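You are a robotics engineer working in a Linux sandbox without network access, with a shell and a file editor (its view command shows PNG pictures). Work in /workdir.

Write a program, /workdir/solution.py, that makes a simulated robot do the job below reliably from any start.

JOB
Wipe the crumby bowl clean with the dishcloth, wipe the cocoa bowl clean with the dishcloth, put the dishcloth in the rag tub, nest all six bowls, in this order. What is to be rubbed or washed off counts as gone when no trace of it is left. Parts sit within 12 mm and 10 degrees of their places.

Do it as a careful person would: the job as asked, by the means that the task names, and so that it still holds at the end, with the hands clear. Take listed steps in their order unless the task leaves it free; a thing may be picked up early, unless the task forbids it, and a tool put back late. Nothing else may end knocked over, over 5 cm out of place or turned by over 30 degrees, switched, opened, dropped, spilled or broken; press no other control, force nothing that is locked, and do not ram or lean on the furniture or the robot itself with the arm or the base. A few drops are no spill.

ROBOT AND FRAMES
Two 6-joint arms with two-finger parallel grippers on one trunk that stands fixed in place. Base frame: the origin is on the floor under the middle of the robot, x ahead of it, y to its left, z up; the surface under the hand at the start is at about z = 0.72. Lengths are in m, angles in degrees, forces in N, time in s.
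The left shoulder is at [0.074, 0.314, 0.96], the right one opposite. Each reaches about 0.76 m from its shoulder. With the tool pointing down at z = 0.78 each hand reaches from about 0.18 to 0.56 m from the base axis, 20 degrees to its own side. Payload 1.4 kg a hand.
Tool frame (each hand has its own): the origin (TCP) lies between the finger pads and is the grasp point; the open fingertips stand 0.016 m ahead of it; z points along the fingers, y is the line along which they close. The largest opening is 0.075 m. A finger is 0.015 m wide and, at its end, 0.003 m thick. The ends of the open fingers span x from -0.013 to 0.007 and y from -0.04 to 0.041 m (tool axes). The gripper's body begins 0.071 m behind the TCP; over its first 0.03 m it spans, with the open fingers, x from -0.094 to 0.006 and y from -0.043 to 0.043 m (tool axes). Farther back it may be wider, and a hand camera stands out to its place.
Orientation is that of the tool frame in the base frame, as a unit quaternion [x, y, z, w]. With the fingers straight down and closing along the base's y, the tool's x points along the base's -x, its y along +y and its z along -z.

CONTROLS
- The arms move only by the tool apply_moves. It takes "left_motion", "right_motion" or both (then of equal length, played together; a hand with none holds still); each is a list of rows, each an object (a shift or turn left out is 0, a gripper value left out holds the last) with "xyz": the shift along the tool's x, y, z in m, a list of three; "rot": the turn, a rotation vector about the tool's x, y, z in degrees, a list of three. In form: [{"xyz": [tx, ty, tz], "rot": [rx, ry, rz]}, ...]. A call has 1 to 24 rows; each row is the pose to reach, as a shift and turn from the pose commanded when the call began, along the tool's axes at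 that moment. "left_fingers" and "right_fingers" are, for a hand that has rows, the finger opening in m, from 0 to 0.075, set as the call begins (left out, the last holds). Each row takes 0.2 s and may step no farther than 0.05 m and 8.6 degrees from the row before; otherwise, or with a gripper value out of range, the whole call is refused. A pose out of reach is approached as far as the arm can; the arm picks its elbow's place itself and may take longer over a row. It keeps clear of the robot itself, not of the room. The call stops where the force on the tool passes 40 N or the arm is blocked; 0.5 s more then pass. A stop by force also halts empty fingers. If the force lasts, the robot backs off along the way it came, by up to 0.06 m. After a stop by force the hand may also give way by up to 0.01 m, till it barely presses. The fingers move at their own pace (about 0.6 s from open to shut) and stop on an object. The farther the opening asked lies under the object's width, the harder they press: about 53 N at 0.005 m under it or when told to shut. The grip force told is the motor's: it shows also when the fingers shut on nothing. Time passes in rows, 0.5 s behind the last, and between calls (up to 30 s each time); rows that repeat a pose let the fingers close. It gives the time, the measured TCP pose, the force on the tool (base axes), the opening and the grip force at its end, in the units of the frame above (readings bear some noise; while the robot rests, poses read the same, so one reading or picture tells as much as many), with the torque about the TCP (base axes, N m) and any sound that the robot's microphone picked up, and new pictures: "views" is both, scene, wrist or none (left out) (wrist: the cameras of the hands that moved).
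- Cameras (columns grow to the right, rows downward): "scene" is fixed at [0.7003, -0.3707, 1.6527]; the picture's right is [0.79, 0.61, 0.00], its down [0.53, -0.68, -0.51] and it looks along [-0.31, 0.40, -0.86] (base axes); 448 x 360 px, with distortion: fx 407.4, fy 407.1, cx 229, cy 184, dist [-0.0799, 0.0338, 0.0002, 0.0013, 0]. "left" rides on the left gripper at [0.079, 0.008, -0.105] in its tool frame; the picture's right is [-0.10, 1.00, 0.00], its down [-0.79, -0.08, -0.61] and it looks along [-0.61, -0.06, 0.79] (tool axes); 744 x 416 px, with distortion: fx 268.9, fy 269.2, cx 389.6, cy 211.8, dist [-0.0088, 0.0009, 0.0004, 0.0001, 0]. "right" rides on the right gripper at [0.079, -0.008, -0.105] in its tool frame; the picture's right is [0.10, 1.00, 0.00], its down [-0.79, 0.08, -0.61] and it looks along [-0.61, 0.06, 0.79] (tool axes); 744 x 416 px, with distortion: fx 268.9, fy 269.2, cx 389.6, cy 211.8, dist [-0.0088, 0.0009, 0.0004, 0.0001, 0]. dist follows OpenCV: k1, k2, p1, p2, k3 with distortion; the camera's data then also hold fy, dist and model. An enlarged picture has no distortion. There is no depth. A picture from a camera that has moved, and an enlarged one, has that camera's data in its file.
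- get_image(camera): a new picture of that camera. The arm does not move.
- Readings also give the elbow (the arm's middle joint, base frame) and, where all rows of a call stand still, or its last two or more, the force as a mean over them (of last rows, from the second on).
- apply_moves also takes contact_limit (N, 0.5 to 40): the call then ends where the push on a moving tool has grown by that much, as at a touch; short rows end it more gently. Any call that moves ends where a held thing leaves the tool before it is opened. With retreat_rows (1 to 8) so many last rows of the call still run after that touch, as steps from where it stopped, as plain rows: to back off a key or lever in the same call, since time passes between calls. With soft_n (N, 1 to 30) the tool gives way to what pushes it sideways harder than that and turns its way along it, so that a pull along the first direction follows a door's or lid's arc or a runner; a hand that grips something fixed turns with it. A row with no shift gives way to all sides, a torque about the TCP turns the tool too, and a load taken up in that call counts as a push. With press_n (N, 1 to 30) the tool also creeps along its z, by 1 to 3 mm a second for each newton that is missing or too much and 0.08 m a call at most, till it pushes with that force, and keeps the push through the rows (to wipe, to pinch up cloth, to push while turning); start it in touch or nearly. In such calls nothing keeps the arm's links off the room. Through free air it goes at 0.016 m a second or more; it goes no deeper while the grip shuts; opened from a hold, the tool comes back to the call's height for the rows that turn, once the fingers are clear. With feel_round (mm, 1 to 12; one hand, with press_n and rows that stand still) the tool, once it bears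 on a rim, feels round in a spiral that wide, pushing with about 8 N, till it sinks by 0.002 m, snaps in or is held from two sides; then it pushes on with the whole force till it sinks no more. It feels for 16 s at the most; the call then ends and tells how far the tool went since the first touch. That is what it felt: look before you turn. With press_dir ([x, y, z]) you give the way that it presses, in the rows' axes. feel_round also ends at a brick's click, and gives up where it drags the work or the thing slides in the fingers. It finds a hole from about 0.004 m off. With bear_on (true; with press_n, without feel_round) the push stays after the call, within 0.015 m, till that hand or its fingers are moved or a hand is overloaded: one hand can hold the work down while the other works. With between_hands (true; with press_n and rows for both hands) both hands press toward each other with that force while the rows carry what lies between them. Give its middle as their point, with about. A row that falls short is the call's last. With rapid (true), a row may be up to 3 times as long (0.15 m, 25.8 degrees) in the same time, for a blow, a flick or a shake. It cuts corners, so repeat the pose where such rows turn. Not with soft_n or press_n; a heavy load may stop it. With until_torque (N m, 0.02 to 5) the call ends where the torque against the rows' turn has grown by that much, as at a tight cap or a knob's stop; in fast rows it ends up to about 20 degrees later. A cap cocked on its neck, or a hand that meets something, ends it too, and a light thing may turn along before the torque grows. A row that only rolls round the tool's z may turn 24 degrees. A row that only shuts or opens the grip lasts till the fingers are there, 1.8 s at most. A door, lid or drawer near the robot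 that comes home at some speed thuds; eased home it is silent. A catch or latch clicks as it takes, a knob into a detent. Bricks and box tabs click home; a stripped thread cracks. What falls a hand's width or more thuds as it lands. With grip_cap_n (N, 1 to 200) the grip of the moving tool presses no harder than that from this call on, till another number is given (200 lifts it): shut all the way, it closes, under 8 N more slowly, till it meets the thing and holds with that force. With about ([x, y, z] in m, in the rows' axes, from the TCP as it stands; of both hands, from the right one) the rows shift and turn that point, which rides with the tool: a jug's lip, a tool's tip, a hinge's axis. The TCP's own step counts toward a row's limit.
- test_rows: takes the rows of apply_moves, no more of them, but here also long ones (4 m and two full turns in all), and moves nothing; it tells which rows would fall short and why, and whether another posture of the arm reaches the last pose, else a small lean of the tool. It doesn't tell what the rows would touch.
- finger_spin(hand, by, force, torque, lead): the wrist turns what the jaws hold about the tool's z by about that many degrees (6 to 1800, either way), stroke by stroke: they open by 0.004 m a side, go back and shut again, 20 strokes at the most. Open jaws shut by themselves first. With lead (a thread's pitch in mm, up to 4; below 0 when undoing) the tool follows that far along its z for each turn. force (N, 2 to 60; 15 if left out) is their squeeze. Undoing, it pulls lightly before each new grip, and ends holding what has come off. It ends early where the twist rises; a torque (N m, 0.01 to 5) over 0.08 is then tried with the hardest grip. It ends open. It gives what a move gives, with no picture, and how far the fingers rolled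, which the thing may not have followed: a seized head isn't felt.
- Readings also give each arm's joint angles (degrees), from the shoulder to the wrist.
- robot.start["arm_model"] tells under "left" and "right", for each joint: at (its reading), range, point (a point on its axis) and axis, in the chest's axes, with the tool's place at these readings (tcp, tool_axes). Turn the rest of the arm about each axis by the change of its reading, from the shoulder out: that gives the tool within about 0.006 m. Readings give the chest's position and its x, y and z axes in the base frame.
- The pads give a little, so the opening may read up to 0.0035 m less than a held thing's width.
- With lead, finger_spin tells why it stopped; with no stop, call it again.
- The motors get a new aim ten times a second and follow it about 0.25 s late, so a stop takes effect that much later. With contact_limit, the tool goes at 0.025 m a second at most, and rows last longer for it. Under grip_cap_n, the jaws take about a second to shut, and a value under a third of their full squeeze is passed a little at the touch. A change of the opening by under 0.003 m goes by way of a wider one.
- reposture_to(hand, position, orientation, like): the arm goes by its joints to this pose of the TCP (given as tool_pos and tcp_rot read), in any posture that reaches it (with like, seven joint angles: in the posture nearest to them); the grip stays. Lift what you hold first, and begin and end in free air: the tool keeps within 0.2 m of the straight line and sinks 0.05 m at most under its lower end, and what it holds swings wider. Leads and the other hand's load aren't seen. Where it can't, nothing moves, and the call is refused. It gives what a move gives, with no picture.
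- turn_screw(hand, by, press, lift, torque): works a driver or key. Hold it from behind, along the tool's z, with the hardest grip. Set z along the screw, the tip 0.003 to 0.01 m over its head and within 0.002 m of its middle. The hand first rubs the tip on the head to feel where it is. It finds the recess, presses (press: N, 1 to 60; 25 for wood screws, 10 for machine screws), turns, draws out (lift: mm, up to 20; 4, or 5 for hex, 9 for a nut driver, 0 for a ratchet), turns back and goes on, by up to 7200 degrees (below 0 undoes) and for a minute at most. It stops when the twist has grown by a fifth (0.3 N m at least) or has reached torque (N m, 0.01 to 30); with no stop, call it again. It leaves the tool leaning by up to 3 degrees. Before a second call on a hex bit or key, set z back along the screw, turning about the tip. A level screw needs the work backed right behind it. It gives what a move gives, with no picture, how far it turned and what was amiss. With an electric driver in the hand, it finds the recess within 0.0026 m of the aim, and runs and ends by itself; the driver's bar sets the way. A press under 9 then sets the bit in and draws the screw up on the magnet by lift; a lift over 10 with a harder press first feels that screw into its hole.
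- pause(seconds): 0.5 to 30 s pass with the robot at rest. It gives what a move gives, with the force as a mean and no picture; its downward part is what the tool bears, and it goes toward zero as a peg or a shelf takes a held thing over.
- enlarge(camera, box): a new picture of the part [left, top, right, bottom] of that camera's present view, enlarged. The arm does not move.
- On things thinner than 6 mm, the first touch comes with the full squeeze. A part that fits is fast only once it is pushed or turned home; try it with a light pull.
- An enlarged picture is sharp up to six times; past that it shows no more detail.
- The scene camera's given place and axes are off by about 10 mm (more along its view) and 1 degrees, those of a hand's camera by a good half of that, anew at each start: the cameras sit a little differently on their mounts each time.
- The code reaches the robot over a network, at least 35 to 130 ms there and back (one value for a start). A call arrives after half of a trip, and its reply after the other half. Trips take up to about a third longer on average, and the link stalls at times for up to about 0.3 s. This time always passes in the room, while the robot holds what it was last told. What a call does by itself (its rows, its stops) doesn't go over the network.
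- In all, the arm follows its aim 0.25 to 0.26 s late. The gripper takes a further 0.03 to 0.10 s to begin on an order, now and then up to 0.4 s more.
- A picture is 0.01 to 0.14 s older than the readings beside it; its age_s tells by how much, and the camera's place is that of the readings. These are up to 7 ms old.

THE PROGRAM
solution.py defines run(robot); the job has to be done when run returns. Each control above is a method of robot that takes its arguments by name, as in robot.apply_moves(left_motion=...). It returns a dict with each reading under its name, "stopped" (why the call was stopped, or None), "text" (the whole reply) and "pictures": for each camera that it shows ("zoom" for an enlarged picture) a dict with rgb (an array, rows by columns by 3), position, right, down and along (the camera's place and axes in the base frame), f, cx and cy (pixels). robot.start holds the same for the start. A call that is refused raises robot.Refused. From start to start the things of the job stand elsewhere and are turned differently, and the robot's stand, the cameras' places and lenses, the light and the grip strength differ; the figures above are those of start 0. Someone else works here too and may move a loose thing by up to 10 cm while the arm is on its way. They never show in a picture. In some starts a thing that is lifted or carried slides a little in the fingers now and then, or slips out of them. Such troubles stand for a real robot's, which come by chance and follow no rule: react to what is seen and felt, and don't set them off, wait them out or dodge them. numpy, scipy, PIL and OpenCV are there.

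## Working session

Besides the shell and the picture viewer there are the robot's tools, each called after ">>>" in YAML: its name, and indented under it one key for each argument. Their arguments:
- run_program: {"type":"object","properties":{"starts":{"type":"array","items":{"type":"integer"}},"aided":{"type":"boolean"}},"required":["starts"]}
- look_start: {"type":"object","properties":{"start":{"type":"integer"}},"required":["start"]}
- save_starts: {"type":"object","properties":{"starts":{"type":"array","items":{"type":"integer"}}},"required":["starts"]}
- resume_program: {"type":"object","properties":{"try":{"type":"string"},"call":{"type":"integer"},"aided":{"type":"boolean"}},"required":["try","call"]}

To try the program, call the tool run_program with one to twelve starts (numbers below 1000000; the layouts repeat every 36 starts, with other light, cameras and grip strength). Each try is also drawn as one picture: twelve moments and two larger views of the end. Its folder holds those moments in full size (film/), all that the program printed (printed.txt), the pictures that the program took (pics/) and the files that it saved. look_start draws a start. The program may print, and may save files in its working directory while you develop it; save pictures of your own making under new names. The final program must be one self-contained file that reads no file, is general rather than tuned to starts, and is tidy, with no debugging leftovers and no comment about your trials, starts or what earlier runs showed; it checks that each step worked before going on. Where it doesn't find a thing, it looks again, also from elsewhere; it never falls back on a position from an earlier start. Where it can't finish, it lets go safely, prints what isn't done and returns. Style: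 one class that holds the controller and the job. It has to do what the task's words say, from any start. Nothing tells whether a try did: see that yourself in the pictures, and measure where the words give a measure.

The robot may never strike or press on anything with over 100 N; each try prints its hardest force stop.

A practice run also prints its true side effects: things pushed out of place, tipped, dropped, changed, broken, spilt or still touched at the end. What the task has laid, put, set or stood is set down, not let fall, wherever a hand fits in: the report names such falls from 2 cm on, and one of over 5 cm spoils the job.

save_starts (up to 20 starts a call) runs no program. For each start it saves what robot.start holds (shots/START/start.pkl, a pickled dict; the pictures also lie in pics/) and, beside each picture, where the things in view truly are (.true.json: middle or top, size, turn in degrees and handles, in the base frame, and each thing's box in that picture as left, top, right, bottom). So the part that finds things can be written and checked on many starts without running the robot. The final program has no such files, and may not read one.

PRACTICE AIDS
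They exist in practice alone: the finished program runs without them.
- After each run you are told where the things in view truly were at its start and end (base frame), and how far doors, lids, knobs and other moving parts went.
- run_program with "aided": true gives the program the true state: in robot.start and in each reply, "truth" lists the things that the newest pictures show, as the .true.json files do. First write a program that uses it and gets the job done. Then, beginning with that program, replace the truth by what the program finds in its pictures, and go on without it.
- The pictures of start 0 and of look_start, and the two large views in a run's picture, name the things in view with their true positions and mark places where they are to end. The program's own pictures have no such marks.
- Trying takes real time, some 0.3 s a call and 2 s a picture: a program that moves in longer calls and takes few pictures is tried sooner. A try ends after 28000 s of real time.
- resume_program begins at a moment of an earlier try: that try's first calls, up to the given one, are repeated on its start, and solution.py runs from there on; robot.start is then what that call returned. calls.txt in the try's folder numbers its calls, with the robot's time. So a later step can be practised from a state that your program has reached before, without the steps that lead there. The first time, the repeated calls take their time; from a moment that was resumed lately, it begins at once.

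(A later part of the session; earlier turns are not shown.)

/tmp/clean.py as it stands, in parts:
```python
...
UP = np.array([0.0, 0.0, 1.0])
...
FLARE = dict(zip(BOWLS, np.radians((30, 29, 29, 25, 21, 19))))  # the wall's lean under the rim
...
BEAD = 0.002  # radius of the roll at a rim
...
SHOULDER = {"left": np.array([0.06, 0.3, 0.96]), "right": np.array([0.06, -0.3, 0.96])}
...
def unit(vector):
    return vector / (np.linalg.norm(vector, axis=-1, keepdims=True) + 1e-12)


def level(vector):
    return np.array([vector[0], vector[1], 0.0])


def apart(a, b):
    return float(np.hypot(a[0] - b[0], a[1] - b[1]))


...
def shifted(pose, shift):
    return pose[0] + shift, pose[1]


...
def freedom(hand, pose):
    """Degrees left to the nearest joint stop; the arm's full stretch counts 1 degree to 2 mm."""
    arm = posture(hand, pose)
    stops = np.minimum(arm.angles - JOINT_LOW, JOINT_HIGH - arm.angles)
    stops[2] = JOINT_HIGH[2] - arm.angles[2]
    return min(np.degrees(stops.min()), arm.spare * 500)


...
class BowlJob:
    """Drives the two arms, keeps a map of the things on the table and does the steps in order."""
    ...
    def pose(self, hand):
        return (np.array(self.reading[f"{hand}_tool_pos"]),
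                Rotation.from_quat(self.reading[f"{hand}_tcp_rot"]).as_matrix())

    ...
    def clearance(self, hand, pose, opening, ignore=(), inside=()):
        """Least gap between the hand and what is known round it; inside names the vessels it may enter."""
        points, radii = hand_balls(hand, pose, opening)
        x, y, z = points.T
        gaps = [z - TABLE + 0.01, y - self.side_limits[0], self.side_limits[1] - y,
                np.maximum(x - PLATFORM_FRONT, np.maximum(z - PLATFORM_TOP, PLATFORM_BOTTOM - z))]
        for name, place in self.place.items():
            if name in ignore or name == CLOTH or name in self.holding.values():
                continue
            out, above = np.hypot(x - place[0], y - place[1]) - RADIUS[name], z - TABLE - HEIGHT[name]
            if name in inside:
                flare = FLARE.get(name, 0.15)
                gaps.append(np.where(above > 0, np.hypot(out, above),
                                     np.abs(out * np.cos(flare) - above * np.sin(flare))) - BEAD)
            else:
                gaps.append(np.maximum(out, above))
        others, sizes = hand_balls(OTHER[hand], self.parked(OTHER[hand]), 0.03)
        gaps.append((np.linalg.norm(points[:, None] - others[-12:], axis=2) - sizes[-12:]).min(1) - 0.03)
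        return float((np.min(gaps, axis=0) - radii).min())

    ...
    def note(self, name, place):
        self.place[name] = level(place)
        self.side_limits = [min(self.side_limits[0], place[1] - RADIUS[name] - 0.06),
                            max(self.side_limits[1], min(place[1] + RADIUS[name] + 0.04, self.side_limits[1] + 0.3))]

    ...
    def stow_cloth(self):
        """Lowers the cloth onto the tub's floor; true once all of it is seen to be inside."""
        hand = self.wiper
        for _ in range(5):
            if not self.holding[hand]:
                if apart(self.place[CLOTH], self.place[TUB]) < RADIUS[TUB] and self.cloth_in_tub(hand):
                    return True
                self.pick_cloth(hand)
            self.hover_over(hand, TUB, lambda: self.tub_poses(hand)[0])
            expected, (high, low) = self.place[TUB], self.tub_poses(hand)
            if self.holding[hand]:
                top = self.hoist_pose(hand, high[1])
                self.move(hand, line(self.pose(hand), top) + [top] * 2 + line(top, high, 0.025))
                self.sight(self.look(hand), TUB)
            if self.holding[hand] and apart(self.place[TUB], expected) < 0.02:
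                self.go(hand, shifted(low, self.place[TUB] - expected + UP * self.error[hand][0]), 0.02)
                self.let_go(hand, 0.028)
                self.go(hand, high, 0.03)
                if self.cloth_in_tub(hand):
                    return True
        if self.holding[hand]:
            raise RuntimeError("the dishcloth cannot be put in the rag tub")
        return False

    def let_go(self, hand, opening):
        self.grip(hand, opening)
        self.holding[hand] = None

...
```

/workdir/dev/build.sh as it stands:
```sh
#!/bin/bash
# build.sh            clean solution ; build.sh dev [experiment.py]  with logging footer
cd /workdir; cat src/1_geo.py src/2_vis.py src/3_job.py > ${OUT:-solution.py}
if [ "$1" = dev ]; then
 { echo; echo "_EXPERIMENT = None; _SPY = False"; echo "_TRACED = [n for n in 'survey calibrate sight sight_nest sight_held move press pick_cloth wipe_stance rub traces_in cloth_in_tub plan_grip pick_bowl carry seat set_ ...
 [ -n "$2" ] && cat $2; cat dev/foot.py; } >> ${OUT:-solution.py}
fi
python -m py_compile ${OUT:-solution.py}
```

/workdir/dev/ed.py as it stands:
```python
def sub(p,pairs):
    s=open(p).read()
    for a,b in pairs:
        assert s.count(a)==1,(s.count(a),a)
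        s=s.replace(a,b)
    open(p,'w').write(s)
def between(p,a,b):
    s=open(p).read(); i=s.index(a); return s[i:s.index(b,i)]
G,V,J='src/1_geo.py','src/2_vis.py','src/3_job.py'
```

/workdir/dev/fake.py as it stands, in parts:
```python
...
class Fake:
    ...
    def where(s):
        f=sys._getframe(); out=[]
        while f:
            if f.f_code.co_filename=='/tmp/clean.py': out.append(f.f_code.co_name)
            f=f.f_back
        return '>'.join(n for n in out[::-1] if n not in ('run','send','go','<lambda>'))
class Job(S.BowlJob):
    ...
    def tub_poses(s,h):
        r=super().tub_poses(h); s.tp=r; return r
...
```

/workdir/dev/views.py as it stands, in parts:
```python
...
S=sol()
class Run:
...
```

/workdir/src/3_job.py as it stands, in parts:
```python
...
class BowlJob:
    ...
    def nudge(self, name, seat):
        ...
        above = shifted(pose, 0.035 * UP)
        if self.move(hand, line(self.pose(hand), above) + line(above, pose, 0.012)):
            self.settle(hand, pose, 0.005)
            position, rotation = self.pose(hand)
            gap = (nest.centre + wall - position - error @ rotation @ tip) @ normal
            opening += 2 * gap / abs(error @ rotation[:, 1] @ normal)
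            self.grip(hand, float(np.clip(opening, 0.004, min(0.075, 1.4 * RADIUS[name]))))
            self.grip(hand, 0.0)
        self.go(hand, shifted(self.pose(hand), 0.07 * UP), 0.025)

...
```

```bash
cd /workdir && export OMP_NUM_THREADS=1; R=$(ls runs | grep "^019_"); for s in $R; do echo == $s; grep "nudge\|!!\|SOUND\|transfer.*False\|put_aside\|search\|relocate\|read_nest.*False\|rub.*False\|traces_in.*[1-9] ->\|traces_in.*False\|cloth_in_tub.*False" runs/$s/dbg.txt | cut -c1-150; done; python dev/t_push.py $R | grep -v "^ *\[\["; python dev/t_tub.py $R; awk '/ wipe cocoa/{on=1} / stow_cloth/{on=0} on' runs/019_start121/dbg.txt | cut -c1-150
```

```text
== 019_start108
156 !! stopped in row 7 (left hand): the held thing left the tool; the commanded pose is now the measured one
156-157 t238 put_aside left -> None 
147-157 t238 transfer small prep bowl -> False 
== 019_start111
108-114 t194 transfer medium prep bowl -> False 
== 019_start112
120-127 t225 nudge large prep bowl -> None TRUE [0.522, 0.066] [-2, 4, -1]t0 [0, 6, -1]t0
== 019_start113
109-115 t187 nudge large prep bowl -> None TRUE [0.464, 0.088] [4, 1, -1]t0 [2, 0, -1]t0
== 019_start114
81-88 t157 nudge cocoa bowl -> None TRUE [0.517, 0.006] [4, 1, -1]t0
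== 019_start119
61-67 t141 nudge crumby bowl -> None TRUE [0.484, -0.026] 
== 019_start120
54-57 t119 traces_in crumby bowl 1 -> ([], True) 
132-139 t236 nudge large prep bowl -> None TRUE [0.485, 0.038] [3, 1, -1]t0 [5, 0, -1]t0
194-201 t316 nudge small prep bowl -> None TRUE [0.485, 0.038] [3, 1, -1]t0 [-1, -1, -1]t0 [-6, -1, -1]t0 [-4, -2, -1]t0
== 019_start121
128-135 t232 nudge large prep bowl -> None TRUE [0.564, -0.009] [2, 3, -1]t0 [1, 1, -1]t0
137-137 t233 read_nest large prep bowl -> False [2, 4] [-6, 5] TRUE [0.564, -0.009] [2, 3, -1]t0 [1, 1, -1]t0
== 019_start122
53-60 t115 nudge crumby bowl -> None TRUE [0.485, 0.043] 
140-147 t225 nudge medium prep bowl -> None TRUE [0.488, 0.043] [5, 1, -1]t0 [5, 1, -1]t0 [4, 2, -1]t0
== 019_start124
88-94 t176 transfer large prep bowl -> False 
149-155 t256 nudge medium prep bowl -> None TRUE [0.474, 0.031] [0, 1, -1]t0 [3, 0, -1]t0 [1, 1, -1]t0
== 019_start126
== 019_start127
53-56 t109 traces_in cocoa bowl 1 -> ([], True) 
65-71 t133 nudge crumby bowl -> None TRUE [0.48, 0.004] 
73-80 t145 nudge crumby bowl -> None TRUE [0.501, 0.009] 
82-91 t164 search crumby bowl -> None 
203-209 t320 transfer tiny prep bowl -> False 
prev: before rel after dv | new: rel after v | tilt rel, after, z
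cocoa bowl
 mean [ 0.   0.   0.   0.  -3.5 -1.8 -0.2  0.8  0.2  0.4] 
 std  [0.  0.  0.  0.  1.9 4.3 2.  0.9 0.6 0.8] 
 max  [ 0.   0.   0.   0.   5.4 11.1  3.6  3.   2.   2. ]
large prep bowl
 mean [-2.2 -1.7 -0.2  0.5 -4.6 -1.6 -1.2  1.9  0.2  1.2] 
 std  [1.7 1.8 1.9 0.8 2.5 3.8 2.7 1.1 0.6 1.1] 
 max  [4.3 4.5 3.7 2.  8.1 8.1 6.2 4.  2.  3. ]
medium prep bowl
 mean [-1.5 -0.5  0.7  0.3 -4.1 -1.5 -0.3  1.2  0.   0.2] 
 std  [2.3 2.6 2.6 1.2 2.3 3.6 2.2 0.8 0.  0.7] 
 max  [5.5 4.8 4.8 3.1 9.  8.1 3.5 3.  0.  1. ]
small prep bowl
 mean [-1.2  1.8  2.9  1.4 -1.7 -0.5  0.   0.8  0.  -0.2] 
 std  [2.3 2.2 2.2 2.2 1.8 3.  2.2 1.1 0.  1. ] 
 max  [4.5 5.4 5.9 7.2 4.3 7.8 4.5 3.  0.  2. ]
tiny prep bowl
 mean [-0.2  0.7  2.2  0.3 -3.2 -0.9  0.7  1.2  0.   0.6] 
 std  [1.4 1.8 2.5 2.  1.9 3.3 2.7 1.2 0.  1.3] 
 max  [3.1 4.3 8.2 4.2 5.8 6.8 4.8 3.  0.  3. ]
run lean lift | tip out,side | cloth out,side | tub moved | z yaw size
[[113.  10.  19.  -1.  -1.   1.  -1.   0.   0.  18.   0.]
 [124.  18.  21.  -5.   2.  -1.   2.   0.   0.  15.   0.]
 [122.  18.  24.  -1.   1.  -1.   1.   0.   0.  16.   0.]
 [119.  18.  20.  -2.   1.   1.   2.   0.   0.  17.   1.]
 [127.  18.  21.   0.   0.   1.   2.   0.   0.  17.  -0.]
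 [120.  19.  14.   3.  -5.   2.   2.   0.   0.  15.  -1.]
 [112.  26.  21.  -4.   0.   2.  -1.   0.   0.  16.  -0.]
 [108.  26.  24.  -5.   1.   1.  -0.   0.   0.  17.   0.]
 [126.  26.  19.  -1.  -2.   1.   3.   0.   0.  16.   0.]
 [114.  32.  19.  -5.   2.  -3.   3.   0.   0.  15.   0.]
 [111.  32.  15.  -4.   1.  -3.   3.   0.   0.  15.   0.]
 [121.  52.  81.  23.  -5.  -0.   2. -31. -27.  17. -97.]]
52-64 t135 wipe cocoa bowl -> True 
64-65 t138 move right -> True err[0.1, 0.1, 0.3] z0.8668 w0.0051 
66-66 t138 sight rag tub -> fit[673.3, -325.3, 808.9] tilt[-1.8, 7.3] s0.73 v0.50 err[-3.7, -5.3, 15.4] E4,-2.4,4.0
66-67 t142 move right -> True err[-1.0, 0.8, -3.1] z0.8634 w0.0051 
68-68 t142 sight rag tub -> fit[673.8, -323.3, 814.4] tilt[-2.5, 4.7] s0.76 v0.59 err[-3.2, -3.3, 20.9] E9,-2.5,4.3
68-69 t145 move right -> True err[28.8, -3.2, 49.7] z0.8104 w0.0053 
69-70 t146 let_go right 0.028 -> None TRUE [0.563, -0.01] 
70-71 t147 move right -> True err[-26.1, 3.1, -53.3] z0.8132 w0.0279 
71-72 t148 move right -> True err[1.4, 1.1, -5.8] z0.9005 w0.0747 
73-73 t148 sight rag tub -> fit[646.7, -344.6, 814.6] tilt[-2.6, 4.3] s0.89 v0.82 err[2.7, 0.4, 21.1] E12,-2.5,4.3
71-73 t148 cloth_in_tub right -> True 
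```

```bash
cd /workdir && export OMP_NUM_THREADS=1 && ls runs/019_start121/film; python dev/rl.py 019_start121 2 66 68 73; python - <<'E'
import sys; sys.path.insert(0,'dev')
from views import *
R=Run('019_start121')
for n in range(64,73):
    name,k,r=R.L[n]
    if name!='apply_moves': continue
    P=(np.array(r['right_tool_pos']),Rot.from_quat(r['right_tcp_rot']).as_matrix())
    print(n,len(k['right_motion']),P[0],np.round(np.degrees(np.arccos(-P[1][2,2]))),r['right_force'],np.round(P[1],2).T.tolist(),np.round(S.freedom('right',P)))
E
```

```text
00_0s.png
01_39s.png
02_61s.png
03_81s.png
04_102s.png
05_121s.png
06_155s.png
07_187s.png
08_222s.png
09_264s.png
10_312s.png
11_353s.png
65 4 [ 0.6521 -0.3172  0.8668] 44.0 [-8.9, 0.9, 0.8] [[0.21, 0.96, 0.17], [0.68, -0.27, 0.68], [0.7, -0.03, -0.72]] 17.0
67 15 [ 0.6497 -0.3236  0.8634] 43.0 [0.6, -0.9, 2.8] [[0.22, 0.96, 0.18], [0.69, -0.29, 0.66], [0.69, -0.02, -0.73]] 17.0
69 6 [ 0.6869 -0.3259  0.8104] 52.0 [-6.2, -0.7, 10.0] [[0.2, 0.96, 0.2], [0.58, -0.28, 0.77], [0.79, -0.04, -0.61]] 16.0
70 2 [ 0.6939 -0.3283  0.8203] 54.0 [-1.6, -0.5, 9.7] [[0.19, 0.96, 0.2], [0.55, -0.27, 0.79], [0.81, -0.04, -0.58]] 16.0
71 3 [ 0.6246 -0.3213  0.8132] 34.0 [1.8, -1.1, -1.8] [[0.26, 0.95, 0.16], [0.79, -0.3, 0.53], [0.55, -0.01, -0.83]] 17.0
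72 3 [ 0.6401 -0.2899  0.9005] 24.0 [-11.4, 0.9, -2.6] [[0.2, 0.98, 0.07], [0.89, -0.21, 0.4], [0.41, -0.02, -0.91]] 18.0
```

View /workdir/runs/019_start121/film.png

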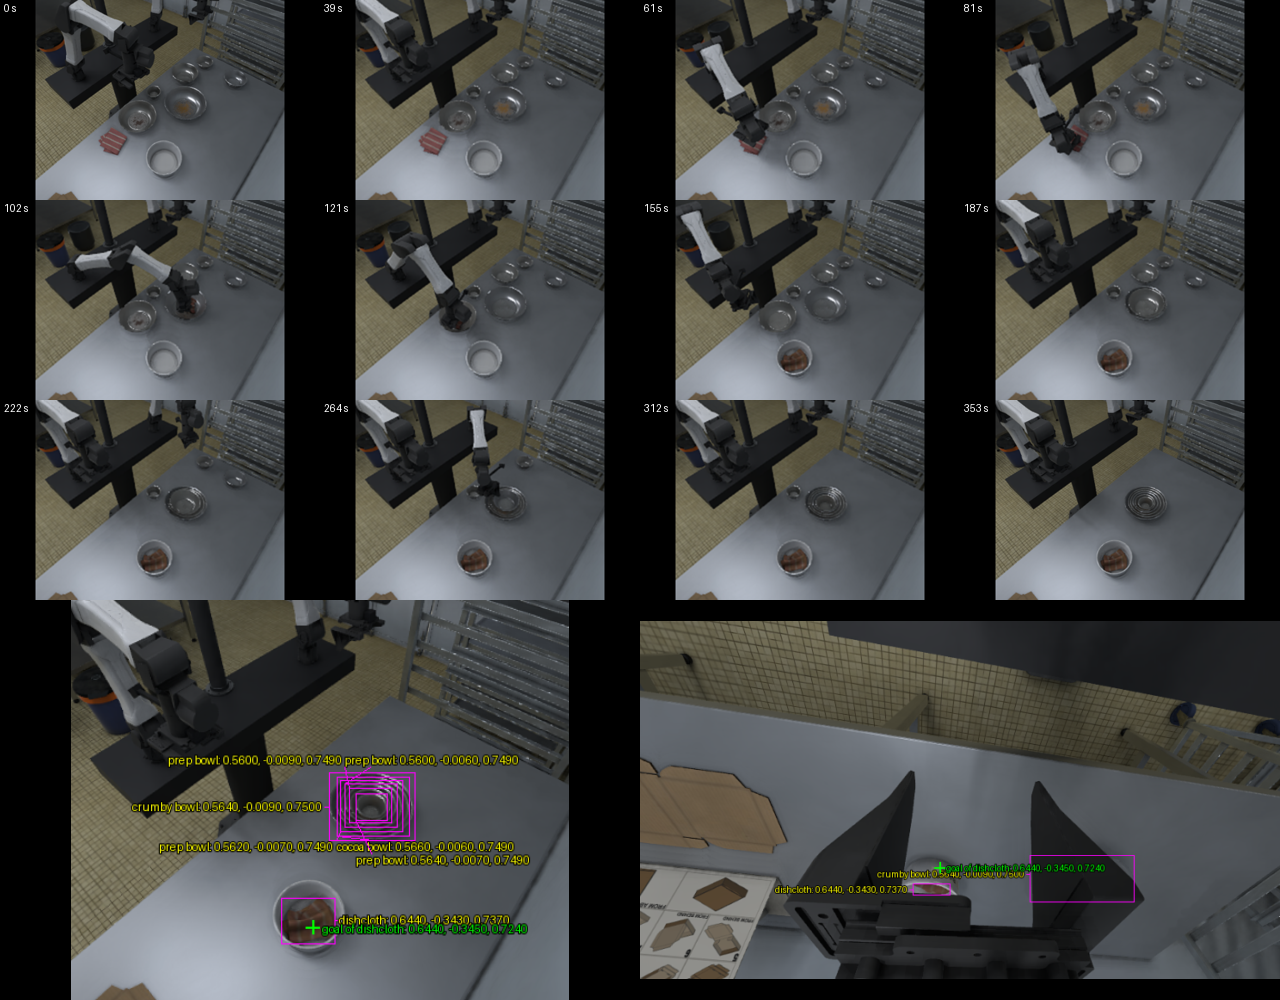

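```bash
cd /workdir && export OMP_NUM_THREADS=1 && PYTHONPATH=dev python - <<'E'
from ed import *
sub(J,[('''                flare = FLARE.get(name, 0.15)
                gaps.append(np.where(above > 0, np.hypot(out, above),
                                     np.abs(out * np.cos(flare) - above * np.sin(flare))) - BEAD)
''','''                flare = FLARE.get(name, 0.15)
                within = above * np.sin(flare) - out * np.cos(flare)
                gaps.append(np.where(above > 0, np.hypot(out, above), np.where(radii, np.abs(within), within)) - BEAD)
'''),
('''        """Least gap between the hand and what is known round it; inside names the vessels it may enter."""''',
'''        """Least gap between the hand and what is known round it; inside names the vessels the fingers enter."""'''),
('''UP * self.error[hand][0]), 0.02)
                self.let_go(hand, 0.028)''','''UP * self.error[hand][0]), 0.02,
                        touching=True)
                self.let_go(hand, 0.028)''')])
E
cat > dev/t_tubplan.py <<'E'
import sys; sys.path.insert(0,'dev')
from fake import *
for n in map(int,sys.argv[1:] or range(36)):
    rb=Fake(n); j=Job(rb); rb.job=j
    for k,p in rb.T.items(): j.note(k,p)
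    j.mount={h:np.array([0.079,0,-0.105]) for h in S.SHOULDER}; j.wiper='right'
    j.holding['right']=S.CLOTH
    try: hi,lo=S.BowlJob.tub_poses(j,'right')
    except RuntimeError as e: print(n,e); continue
    out=S.unit(S.level(j.place[S.TUB]-S.SHOULDER['right'])); side=np.cross(S.UP,out)
    print(n,f"d{S.apart(j.place[S.TUB],S.SHOULDER['right']):.3f} lean{np.degrees(np.arccos(-lo[1][2,2])):.0f} lift{((lo[0]+.016*lo[1][:,2])[2]-.72)*1000:.0f} yaw{np.degrees(np.arctan2(-lo[1][:,0]@side,lo[1][:,1]@side)):.0f} gap{j.clearance('right',lo,0.028,inside=[S.TUB])*1000:.0f} free{min(S.freedom('right',lo),S.freedom('right',hi)):.0f}")
E
python dev/t_tubplan.py | sort -k2
```

```text
17 d0.436 lean10 lift20 yaw0 gap22 free33
10 d0.446 lean10 lift20 yaw-0 gap22 free32
31 d0.452 lean10 lift20 yaw-0 gap22 free30
23 d0.468 lean10 lift20 yaw-0 gap22 free23
21 d0.473 lean10 lift20 yaw0 gap22 free20
15 d0.479 lean10 lift20 yaw0 gap22 free17
22 d0.480 lean10 lift20 yaw-0 gap22 free17
5 d0.483 lean10 lift20 yaw0 gap22 free16
14 d0.494 lean18 lift20 yaw-0 gap28 free29
20 d0.496 lean18 lift20 yaw-0 gap28 free28
11 d0.509 lean18 lift20 yaw0 gap28 free22
16 d0.510 lean18 lift20 yaw-0 gap28 free21
12 d0.526 lean18 lift20 yaw-0 gap28 free14
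19 d0.529 lean18 lift20 yaw-0 gap28 free13
32 d0.546 lean26 lift20 yaw-0 gap21 free23
0 d0.551 lean26 lift20 yaw-0 gap21 free21
29 d0.557 lean26 lift20 yaw-0 gap21 free18
4 d0.561 lean26 lift20 yaw-0 gap21 free16
30 d0.570 lean26 lift20 yaw-0 gap21 free12
34 d0.571 lean26 lift20 yaw-0 gap21 free12
18 d0.574 lean26 lift20 yaw-0 gap21 free10
35 d0.575 lean26 lift20 yaw-0 gap21 free10
33 d0.578 lean26 lift20 yaw0 gap21 free8
3 d0.585 lean32 lift20 yaw0 gap15 free19
24 d0.586 lean32 lift20 yaw-0 gap15 free19
28 d0.589 lean32 lift32 yaw-0 gap19 free17
6 d0.600 lean32 lift20 yaw0 gap15 free12
26 d0.610 lean32 lift20 yaw0 gap15 free7
13 d0.617 lean38 lift20 yaw0 gap9 free18
25 d0.629 lean38 lift32 yaw-0 gap17 free12
9 d0.650 lean44 lift32 yaw-0 gap12 free16
7 d0.653 lean44 lift32 yaw-0 gap12 free14
8 d0.655 lean44 lift32 yaw0 gap12 free13
27 d0.665 lean44 lift32 yaw-0 gap12 free8
2 d0.676 lean44 lift32 yaw-0 gap12 free3
1 d0.687 lean44 lift56 yaw-45 gap6 free3
```

```bash
cd /workdir && export OMP_NUM_THREADS=1 && awk -F'[- ]' '$1>=147 && $1<=165' runs/019_start108/dbg.txt | cut -c1-170; echo; awk -F'[- ]' '$1>=73 && $1<=95' runs/019_start127/dbg.txt | cut -c1-170; grep "traces_in\|rub" runs/019_start120/dbg.txt runs/019_start127/dbg.txt | cut -c1-200
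```

```text
147-147 t224 sight_nest -> fit[465.0, 141.2, 777.1] tilt[-1.6, -1.2] s0.79 v0.86 err[0.0, 2.2, -0.4] E-1,-0.7,-1.6
147-147 t224 read_nest medium prep bowl -> True [-4, 1] [-2, 3] [0, 0] TRUE [0.465, 0.139] [-3, 2, -1]t0 [0, 4, -1]t0 [2, 2, -1]t0
147-147 t224 sight tiny prep bowl -> None  E-1,-0.7,-1.6
147-147 t224 plan_grip small prep bowl -> (left, 5.236, -1, 0.367) 
147-148 t228 move left -> True err[-2.5, -2.0, -3.3] z0.8544 w0.0377 
149-149 t228 sight small prep bowl -> fit[279.6, 557.4, 762.3] tilt[-0.0, -1.6] s0.69 v0.91 err[-1.4, -1.6, 3.8] E1,-0.4,-1.6
149-150 t230 move left -> True err[1.6, 0.4, 2.7] z0.7994 w0.0377 
151-151 t230 sight small prep bowl -> fit[280.1, 556.8, 760.9] tilt[-0.7, -1.8] s0.70 v0.86 err[-0.9, -2.2, 2.4] E1,-0.5,-1.7
151-152 t231 move left -> True err[0.8, 0.1, -0.2] z0.758 w0.0377 
153-154 t234 move left -> True err[3.0, 0.9, 0.4] z0.7819 w0.0071 
155-155 t234 sight_held left -> None p[-8.4, -0.8, -2.2] a[20.0, -0.1] w0.0071 F52.8
147-155 t234 pick_bowl small prep bowl -> left 
156 !! stopped in row 7 (left hand): the held thing left the tool; the commanded pose is now the measured one
155-156 t237 move left -> False err[-108.3, 334.4, -0.8] z0.8447 w0.0 
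155-156 t237 carry left -> False 
156-156 t237 secure left -> False 
156-157 t238 move left -> True err[0.8, 0.0, 0.2] z0.8949 w0.0 
156-157 t238 put_aside left -> None 
147-157 t238 transfer small prep bowl -> False 
157-157 t238 plan_grip small prep bowl -> (left, 4.974, -1, 0.367) 
157-158 t239 move left -> True err[-1.0, -0.6, -0.9] z0.8568 w0.0379 
159-159 t239 sight small prep bowl -> fit[319.3, 490.9, 762.5] tilt[-0.3, -2.0] s0.75 v0.92 err[0.3, -2.1, 4.0] E2,-0.4,-1.8
159-160 t241 move left -> True err[1.2, 0.7, 0.1] z0.7971 w0.0379 
161-161 t241 sight small prep bowl -> fit[317.6, 492.4, 761.2] tilt[-0.4, -1.4] s0.81 v0.85 err[-1.4, -0.6, 2.7] E2,-0.4,-1.7
161-162 t243 move left -> True err[0.8, -0.1, 0.6] z0.7592 w0.0379 
163-164 t245 move left -> True err[0.8, -1.1, -0.9] z0.7832 w0.0075 
165-165 t245 sight_held left -> None p[-6.6, -0.1, 2.1] a[20.4, -2.0] w0.0075 F53.0
157-165 t245 pick_bowl small prep bowl -> left 
165-168 t251 move left -> True err[-0.1, -1.4, -2.9] z0.8475 w0.0075 
165-168 t251 carry left -> True 
157-181 t264 transfer small prep bowl -> True 

73-73 t135 sight crumby bowl -> fit[483.8, -4.3, 774.1] tilt[-0.1, -2.8] s0.81 v0.80 err[3.8, -8.3, -3.4] E-2,-1.2,-3.0
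73-73 t135 sight cocoa bowl -> fit[337.5, -216.1, 762.9] tilt[1.1, -3.2] s0.75 v1.00 err[5.5, -6.1, -9.1] E-5,-0.3,-3.1
73-73 t135 sight large prep bowl -> None  E-5,-0.3,-3.1
73-73 t135 sight medium prep bowl -> None  E-5,-0.3,-3.1
73-73 t135 sight tiny prep bowl -> fit[293.3, -38.8, 746.9] tilt[0.8, -3.4] s0.98 v1.00 err[4.3, -7.8, -7.1] E-6,0.2,-3.2
73-73 t135 plan_grip tiny prep bowl -> (left, 1.309, 1, 0.332) 
73-74 t138 move right -> True err[-6.7, -3.4, 1.4] z0.8471 w0.0 
75-75 t138 sight_nest -> fit[482.2, -2.1, 769.0] tilt[-0.0, -3.6] s0.97 v0.38 err[2.2, -6.1, -8.5] E-6,0.2,-3.2
75-76 t140 move right -> True err[2.5, 2.4, -6.7] z0.756 w0.0 
76-77 t141 move right -> True err[0.5, 1.4, -4.1] z0.7586 w0.0 
79-80 t145 move right -> True err[-11.1, -5.3, -22.8] z0.8119 w0.0 
73-80 t145 nudge crumby bowl -> None TRUE [0.501, 0.009] 
80-81 t147 move right -> True err[-1.7, -1.2, 12.0] z0.9882 w0.0 
82-82 t147 sight crumby bowl -> None  E-6,0.2,-3.2
82-83 t150 move right -> True err[1.6, -2.2, 1.9] z0.9819 w0.0 
84-85 t152 move right -> True err[3.4, -0.2, -3.0] z0.977 w0.0 
86-87 t161 move right -> True err[0.1, 0.6, 0.9] z0.9809 w0.0 
87-88 t162 move left -> True err[1.8, -0.4, -0.7] z0.9793 w0.0752 
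89-90 t164 move left -> True err[-1.4, 2.0, -2.1] z0.9779 w0.0752 
82-91 t164 survey -> True cru[-13, -3] rag[-3, 2] tin[-20, -3] lar[-6, -2] med[-3, -5] dis[26, -11] sma[7, 0] coc[0, 2]
82-91 t164 search crumby bowl -> None 
91-92 t173 move left -> True err[0.0, -1.5, 2.7] z0.9598 w0.0752 
93-93 t173 sight crumby bowl -> fit[500.6, 3.8, 775.1] tilt[0.1, 1.3] s0.78 v0.80 err[-0.4, -5.2, -2.4] E-3,-0.3,0.4
93-93 t173 sight cocoa bowl -> None  E-3,-0.3,0.4
93-93 t173 sight large prep bowl -> fit[324.1, 198.8, 765.9] tilt[-1.0, -0.3] s0.89 v0.92 err[18.1, -0.2, -2.1] E-3,-0.6,0.2
93-93 t173 sight medium prep bowl -> None  E-3,-0.6,0.2
93-93 t173 sight tiny prep bowl -> None  E-3,-0.6,0.2
80-93 t173 look_round crumby bowl -> None 
93-93 t173 plan_grip cocoa bowl -> (right, 4.712, -1, 0.506) 
93-94 t177 move left -> True err[2.9, -1.1, -1.5] z0.9785 w0.0752 
94-95 t178 move right -> True err[-1.5, -2.6, -2.3] z0.8602 w0.0379 
93-102 t184 pick_bowl cocoa bowl -> right 
93-118 t202 transfer cocoa bowl -> True 
runs/019_start120/dbg.txt:33-41 t95 rub right crumby bowl -> True 
runs/019_start120/dbg.txt:41-44 t97 traces_in crumby bowl 0 -> (arr96, True) 
runs/019_start120/dbg.txt:46-54 t118 rub right crumby bowl -> True 
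runs/019_start120/dbg.txt:54-57 t119 traces_in crumby bowl 1 -> ([], True) 
runs/019_start120/dbg.txt:59-66 t139 rub right cocoa bowl -> True 
runs/019_start120/dbg.txt:66-69 t142 traces_in cocoa bowl 0 -> ([], True) 
runs/019_start127/dbg.txt:21-29 t62 rub right crumby bowl -> True 
runs/019_start127/dbg.txt:29-32 t66 traces_in crumby bowl 0 -> ([], True) 
runs/019_start127/dbg.txt:34-41 t86 rub right cocoa bowl -> True 
runs/019_start127/dbg.txt:41-44 t88 traces_in cocoa bowl 0 -> ([[0.012, -0.017, 0.0], [0.012, -0.017, 0.0]], True) 
runs/019_start127/dbg.txt:46-53 t107 rub right cocoa bowl -> True 
runs/019_start127/dbg.txt:53-56 t109 traces_in cocoa bowl 1 -> ([], True) 
```

```bash
cd /workdir && export OMP_NUM_THREADS=1 && PYTHONPATH=dev python - <<'E'
from ed import *
sub(J,[("shifted(self.pose(hand), 0.07 * UP), 0.025)","shifted(self.pose(hand), 0.08 * UP), 0.025)")])
E
python dev/fake.py 0 1 4 7 10 13 15 17 24 27 33 35 | cut -c1-220; dev/build.sh dev
```

```text
0 cpu9 t251/49 n168 p66 free3.2  gap23  w20 Lr w0 Lr tub26/0.020 l19 l19 r29 n l29 n l25 n l21 n l19 n 
1 cpu8 t263/48 n172 p66 free2.6  gap22  w14 Lr w0 Lr tub44/0.056 r19 r19 r29 n l29 n l25 n l21 n r19 n 
4 cpu9 t270/49 n170 p66 free2.7  gap31  w20 Lr w0 Lr tub26/0.020 l29 l19 l29 l19 r29 n l29 n l25 n l21 n l19 n 
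7 cpu12 t319/50 n212 p78 free5.9  gap29  l29 larg->[0.4  0.39] l19 tiny->[0.55 0.33] r30 crum->[0.42 0.16] w20 Lr w0 Lr tub44/0.032 l29 l19 l29 l19 r29 n l29 n l25 n l21 n l19 n 
10 cpu9 t272/50 n179 p67 free6.0  gap22  w0 Lr w0 Lr tub10/0.020 l19 N r29 n l29 n l25 n l21 n l19 n 
13 cpu9 t269/50 n174 p66 free3.4  gap22  w14 Lr w0 Lr tub38/0.020 l29 r19 l29 r19 r29 n l29 n l25 n l21 n r19 n 
15 cpu9 t270/50 n180 p69 free3.7  gap25  w7 Lr w0 Lr tub10/0.020 l19 N l19 N l29 n l29 n l25 n l21 n l19 n 
17 cpu9 t285/50 n184 p69 free6.0  gap8  w0 Lr w0 Lr tub10/0.020 r19 N r19 N r29 n l29 n l25 n l21 n r19 n 
24 cpu9 t324/49 n215 p78 free6.0  gap29  l29 larg->[0.48 0.38] l19 tiny->[0.57 0.52] l30 crum->[0.42 0.16] w20 Lr w0 Lr tub32/0.020 l29 l29 r29 n l29 n l25 n l21 n l19 n 
27 cpu9 t312/50 n210 p78 free5.7  gap35  l29 larg->[0.41 0.34] l19 tiny->[0.56 0.29] l30 crum->[0.47 0.12] w20 Lr w0 Lr tub44/0.032 l29 l19 l29 l19 r29 n l29 n l25 n l21 n l19 n 
33 cpu8 t274/50 n171 p65 free2.8  gap31  w20 Lr w0 Lr tub26/0.020 l29 l19 l29 l19 r29 n l29 n l25 n l21 n r19 n 
35 cpu9 t297/50 n197 p74 free4.4  gap30  l19 tiny->[0.57 0.27] l30 crum->[0.48 0.1 ] w20 Lr w0 Lr tub26/0.020 l29 l19 l29 l19 r29 n l29 n l25 n l21 n l19 n 
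```

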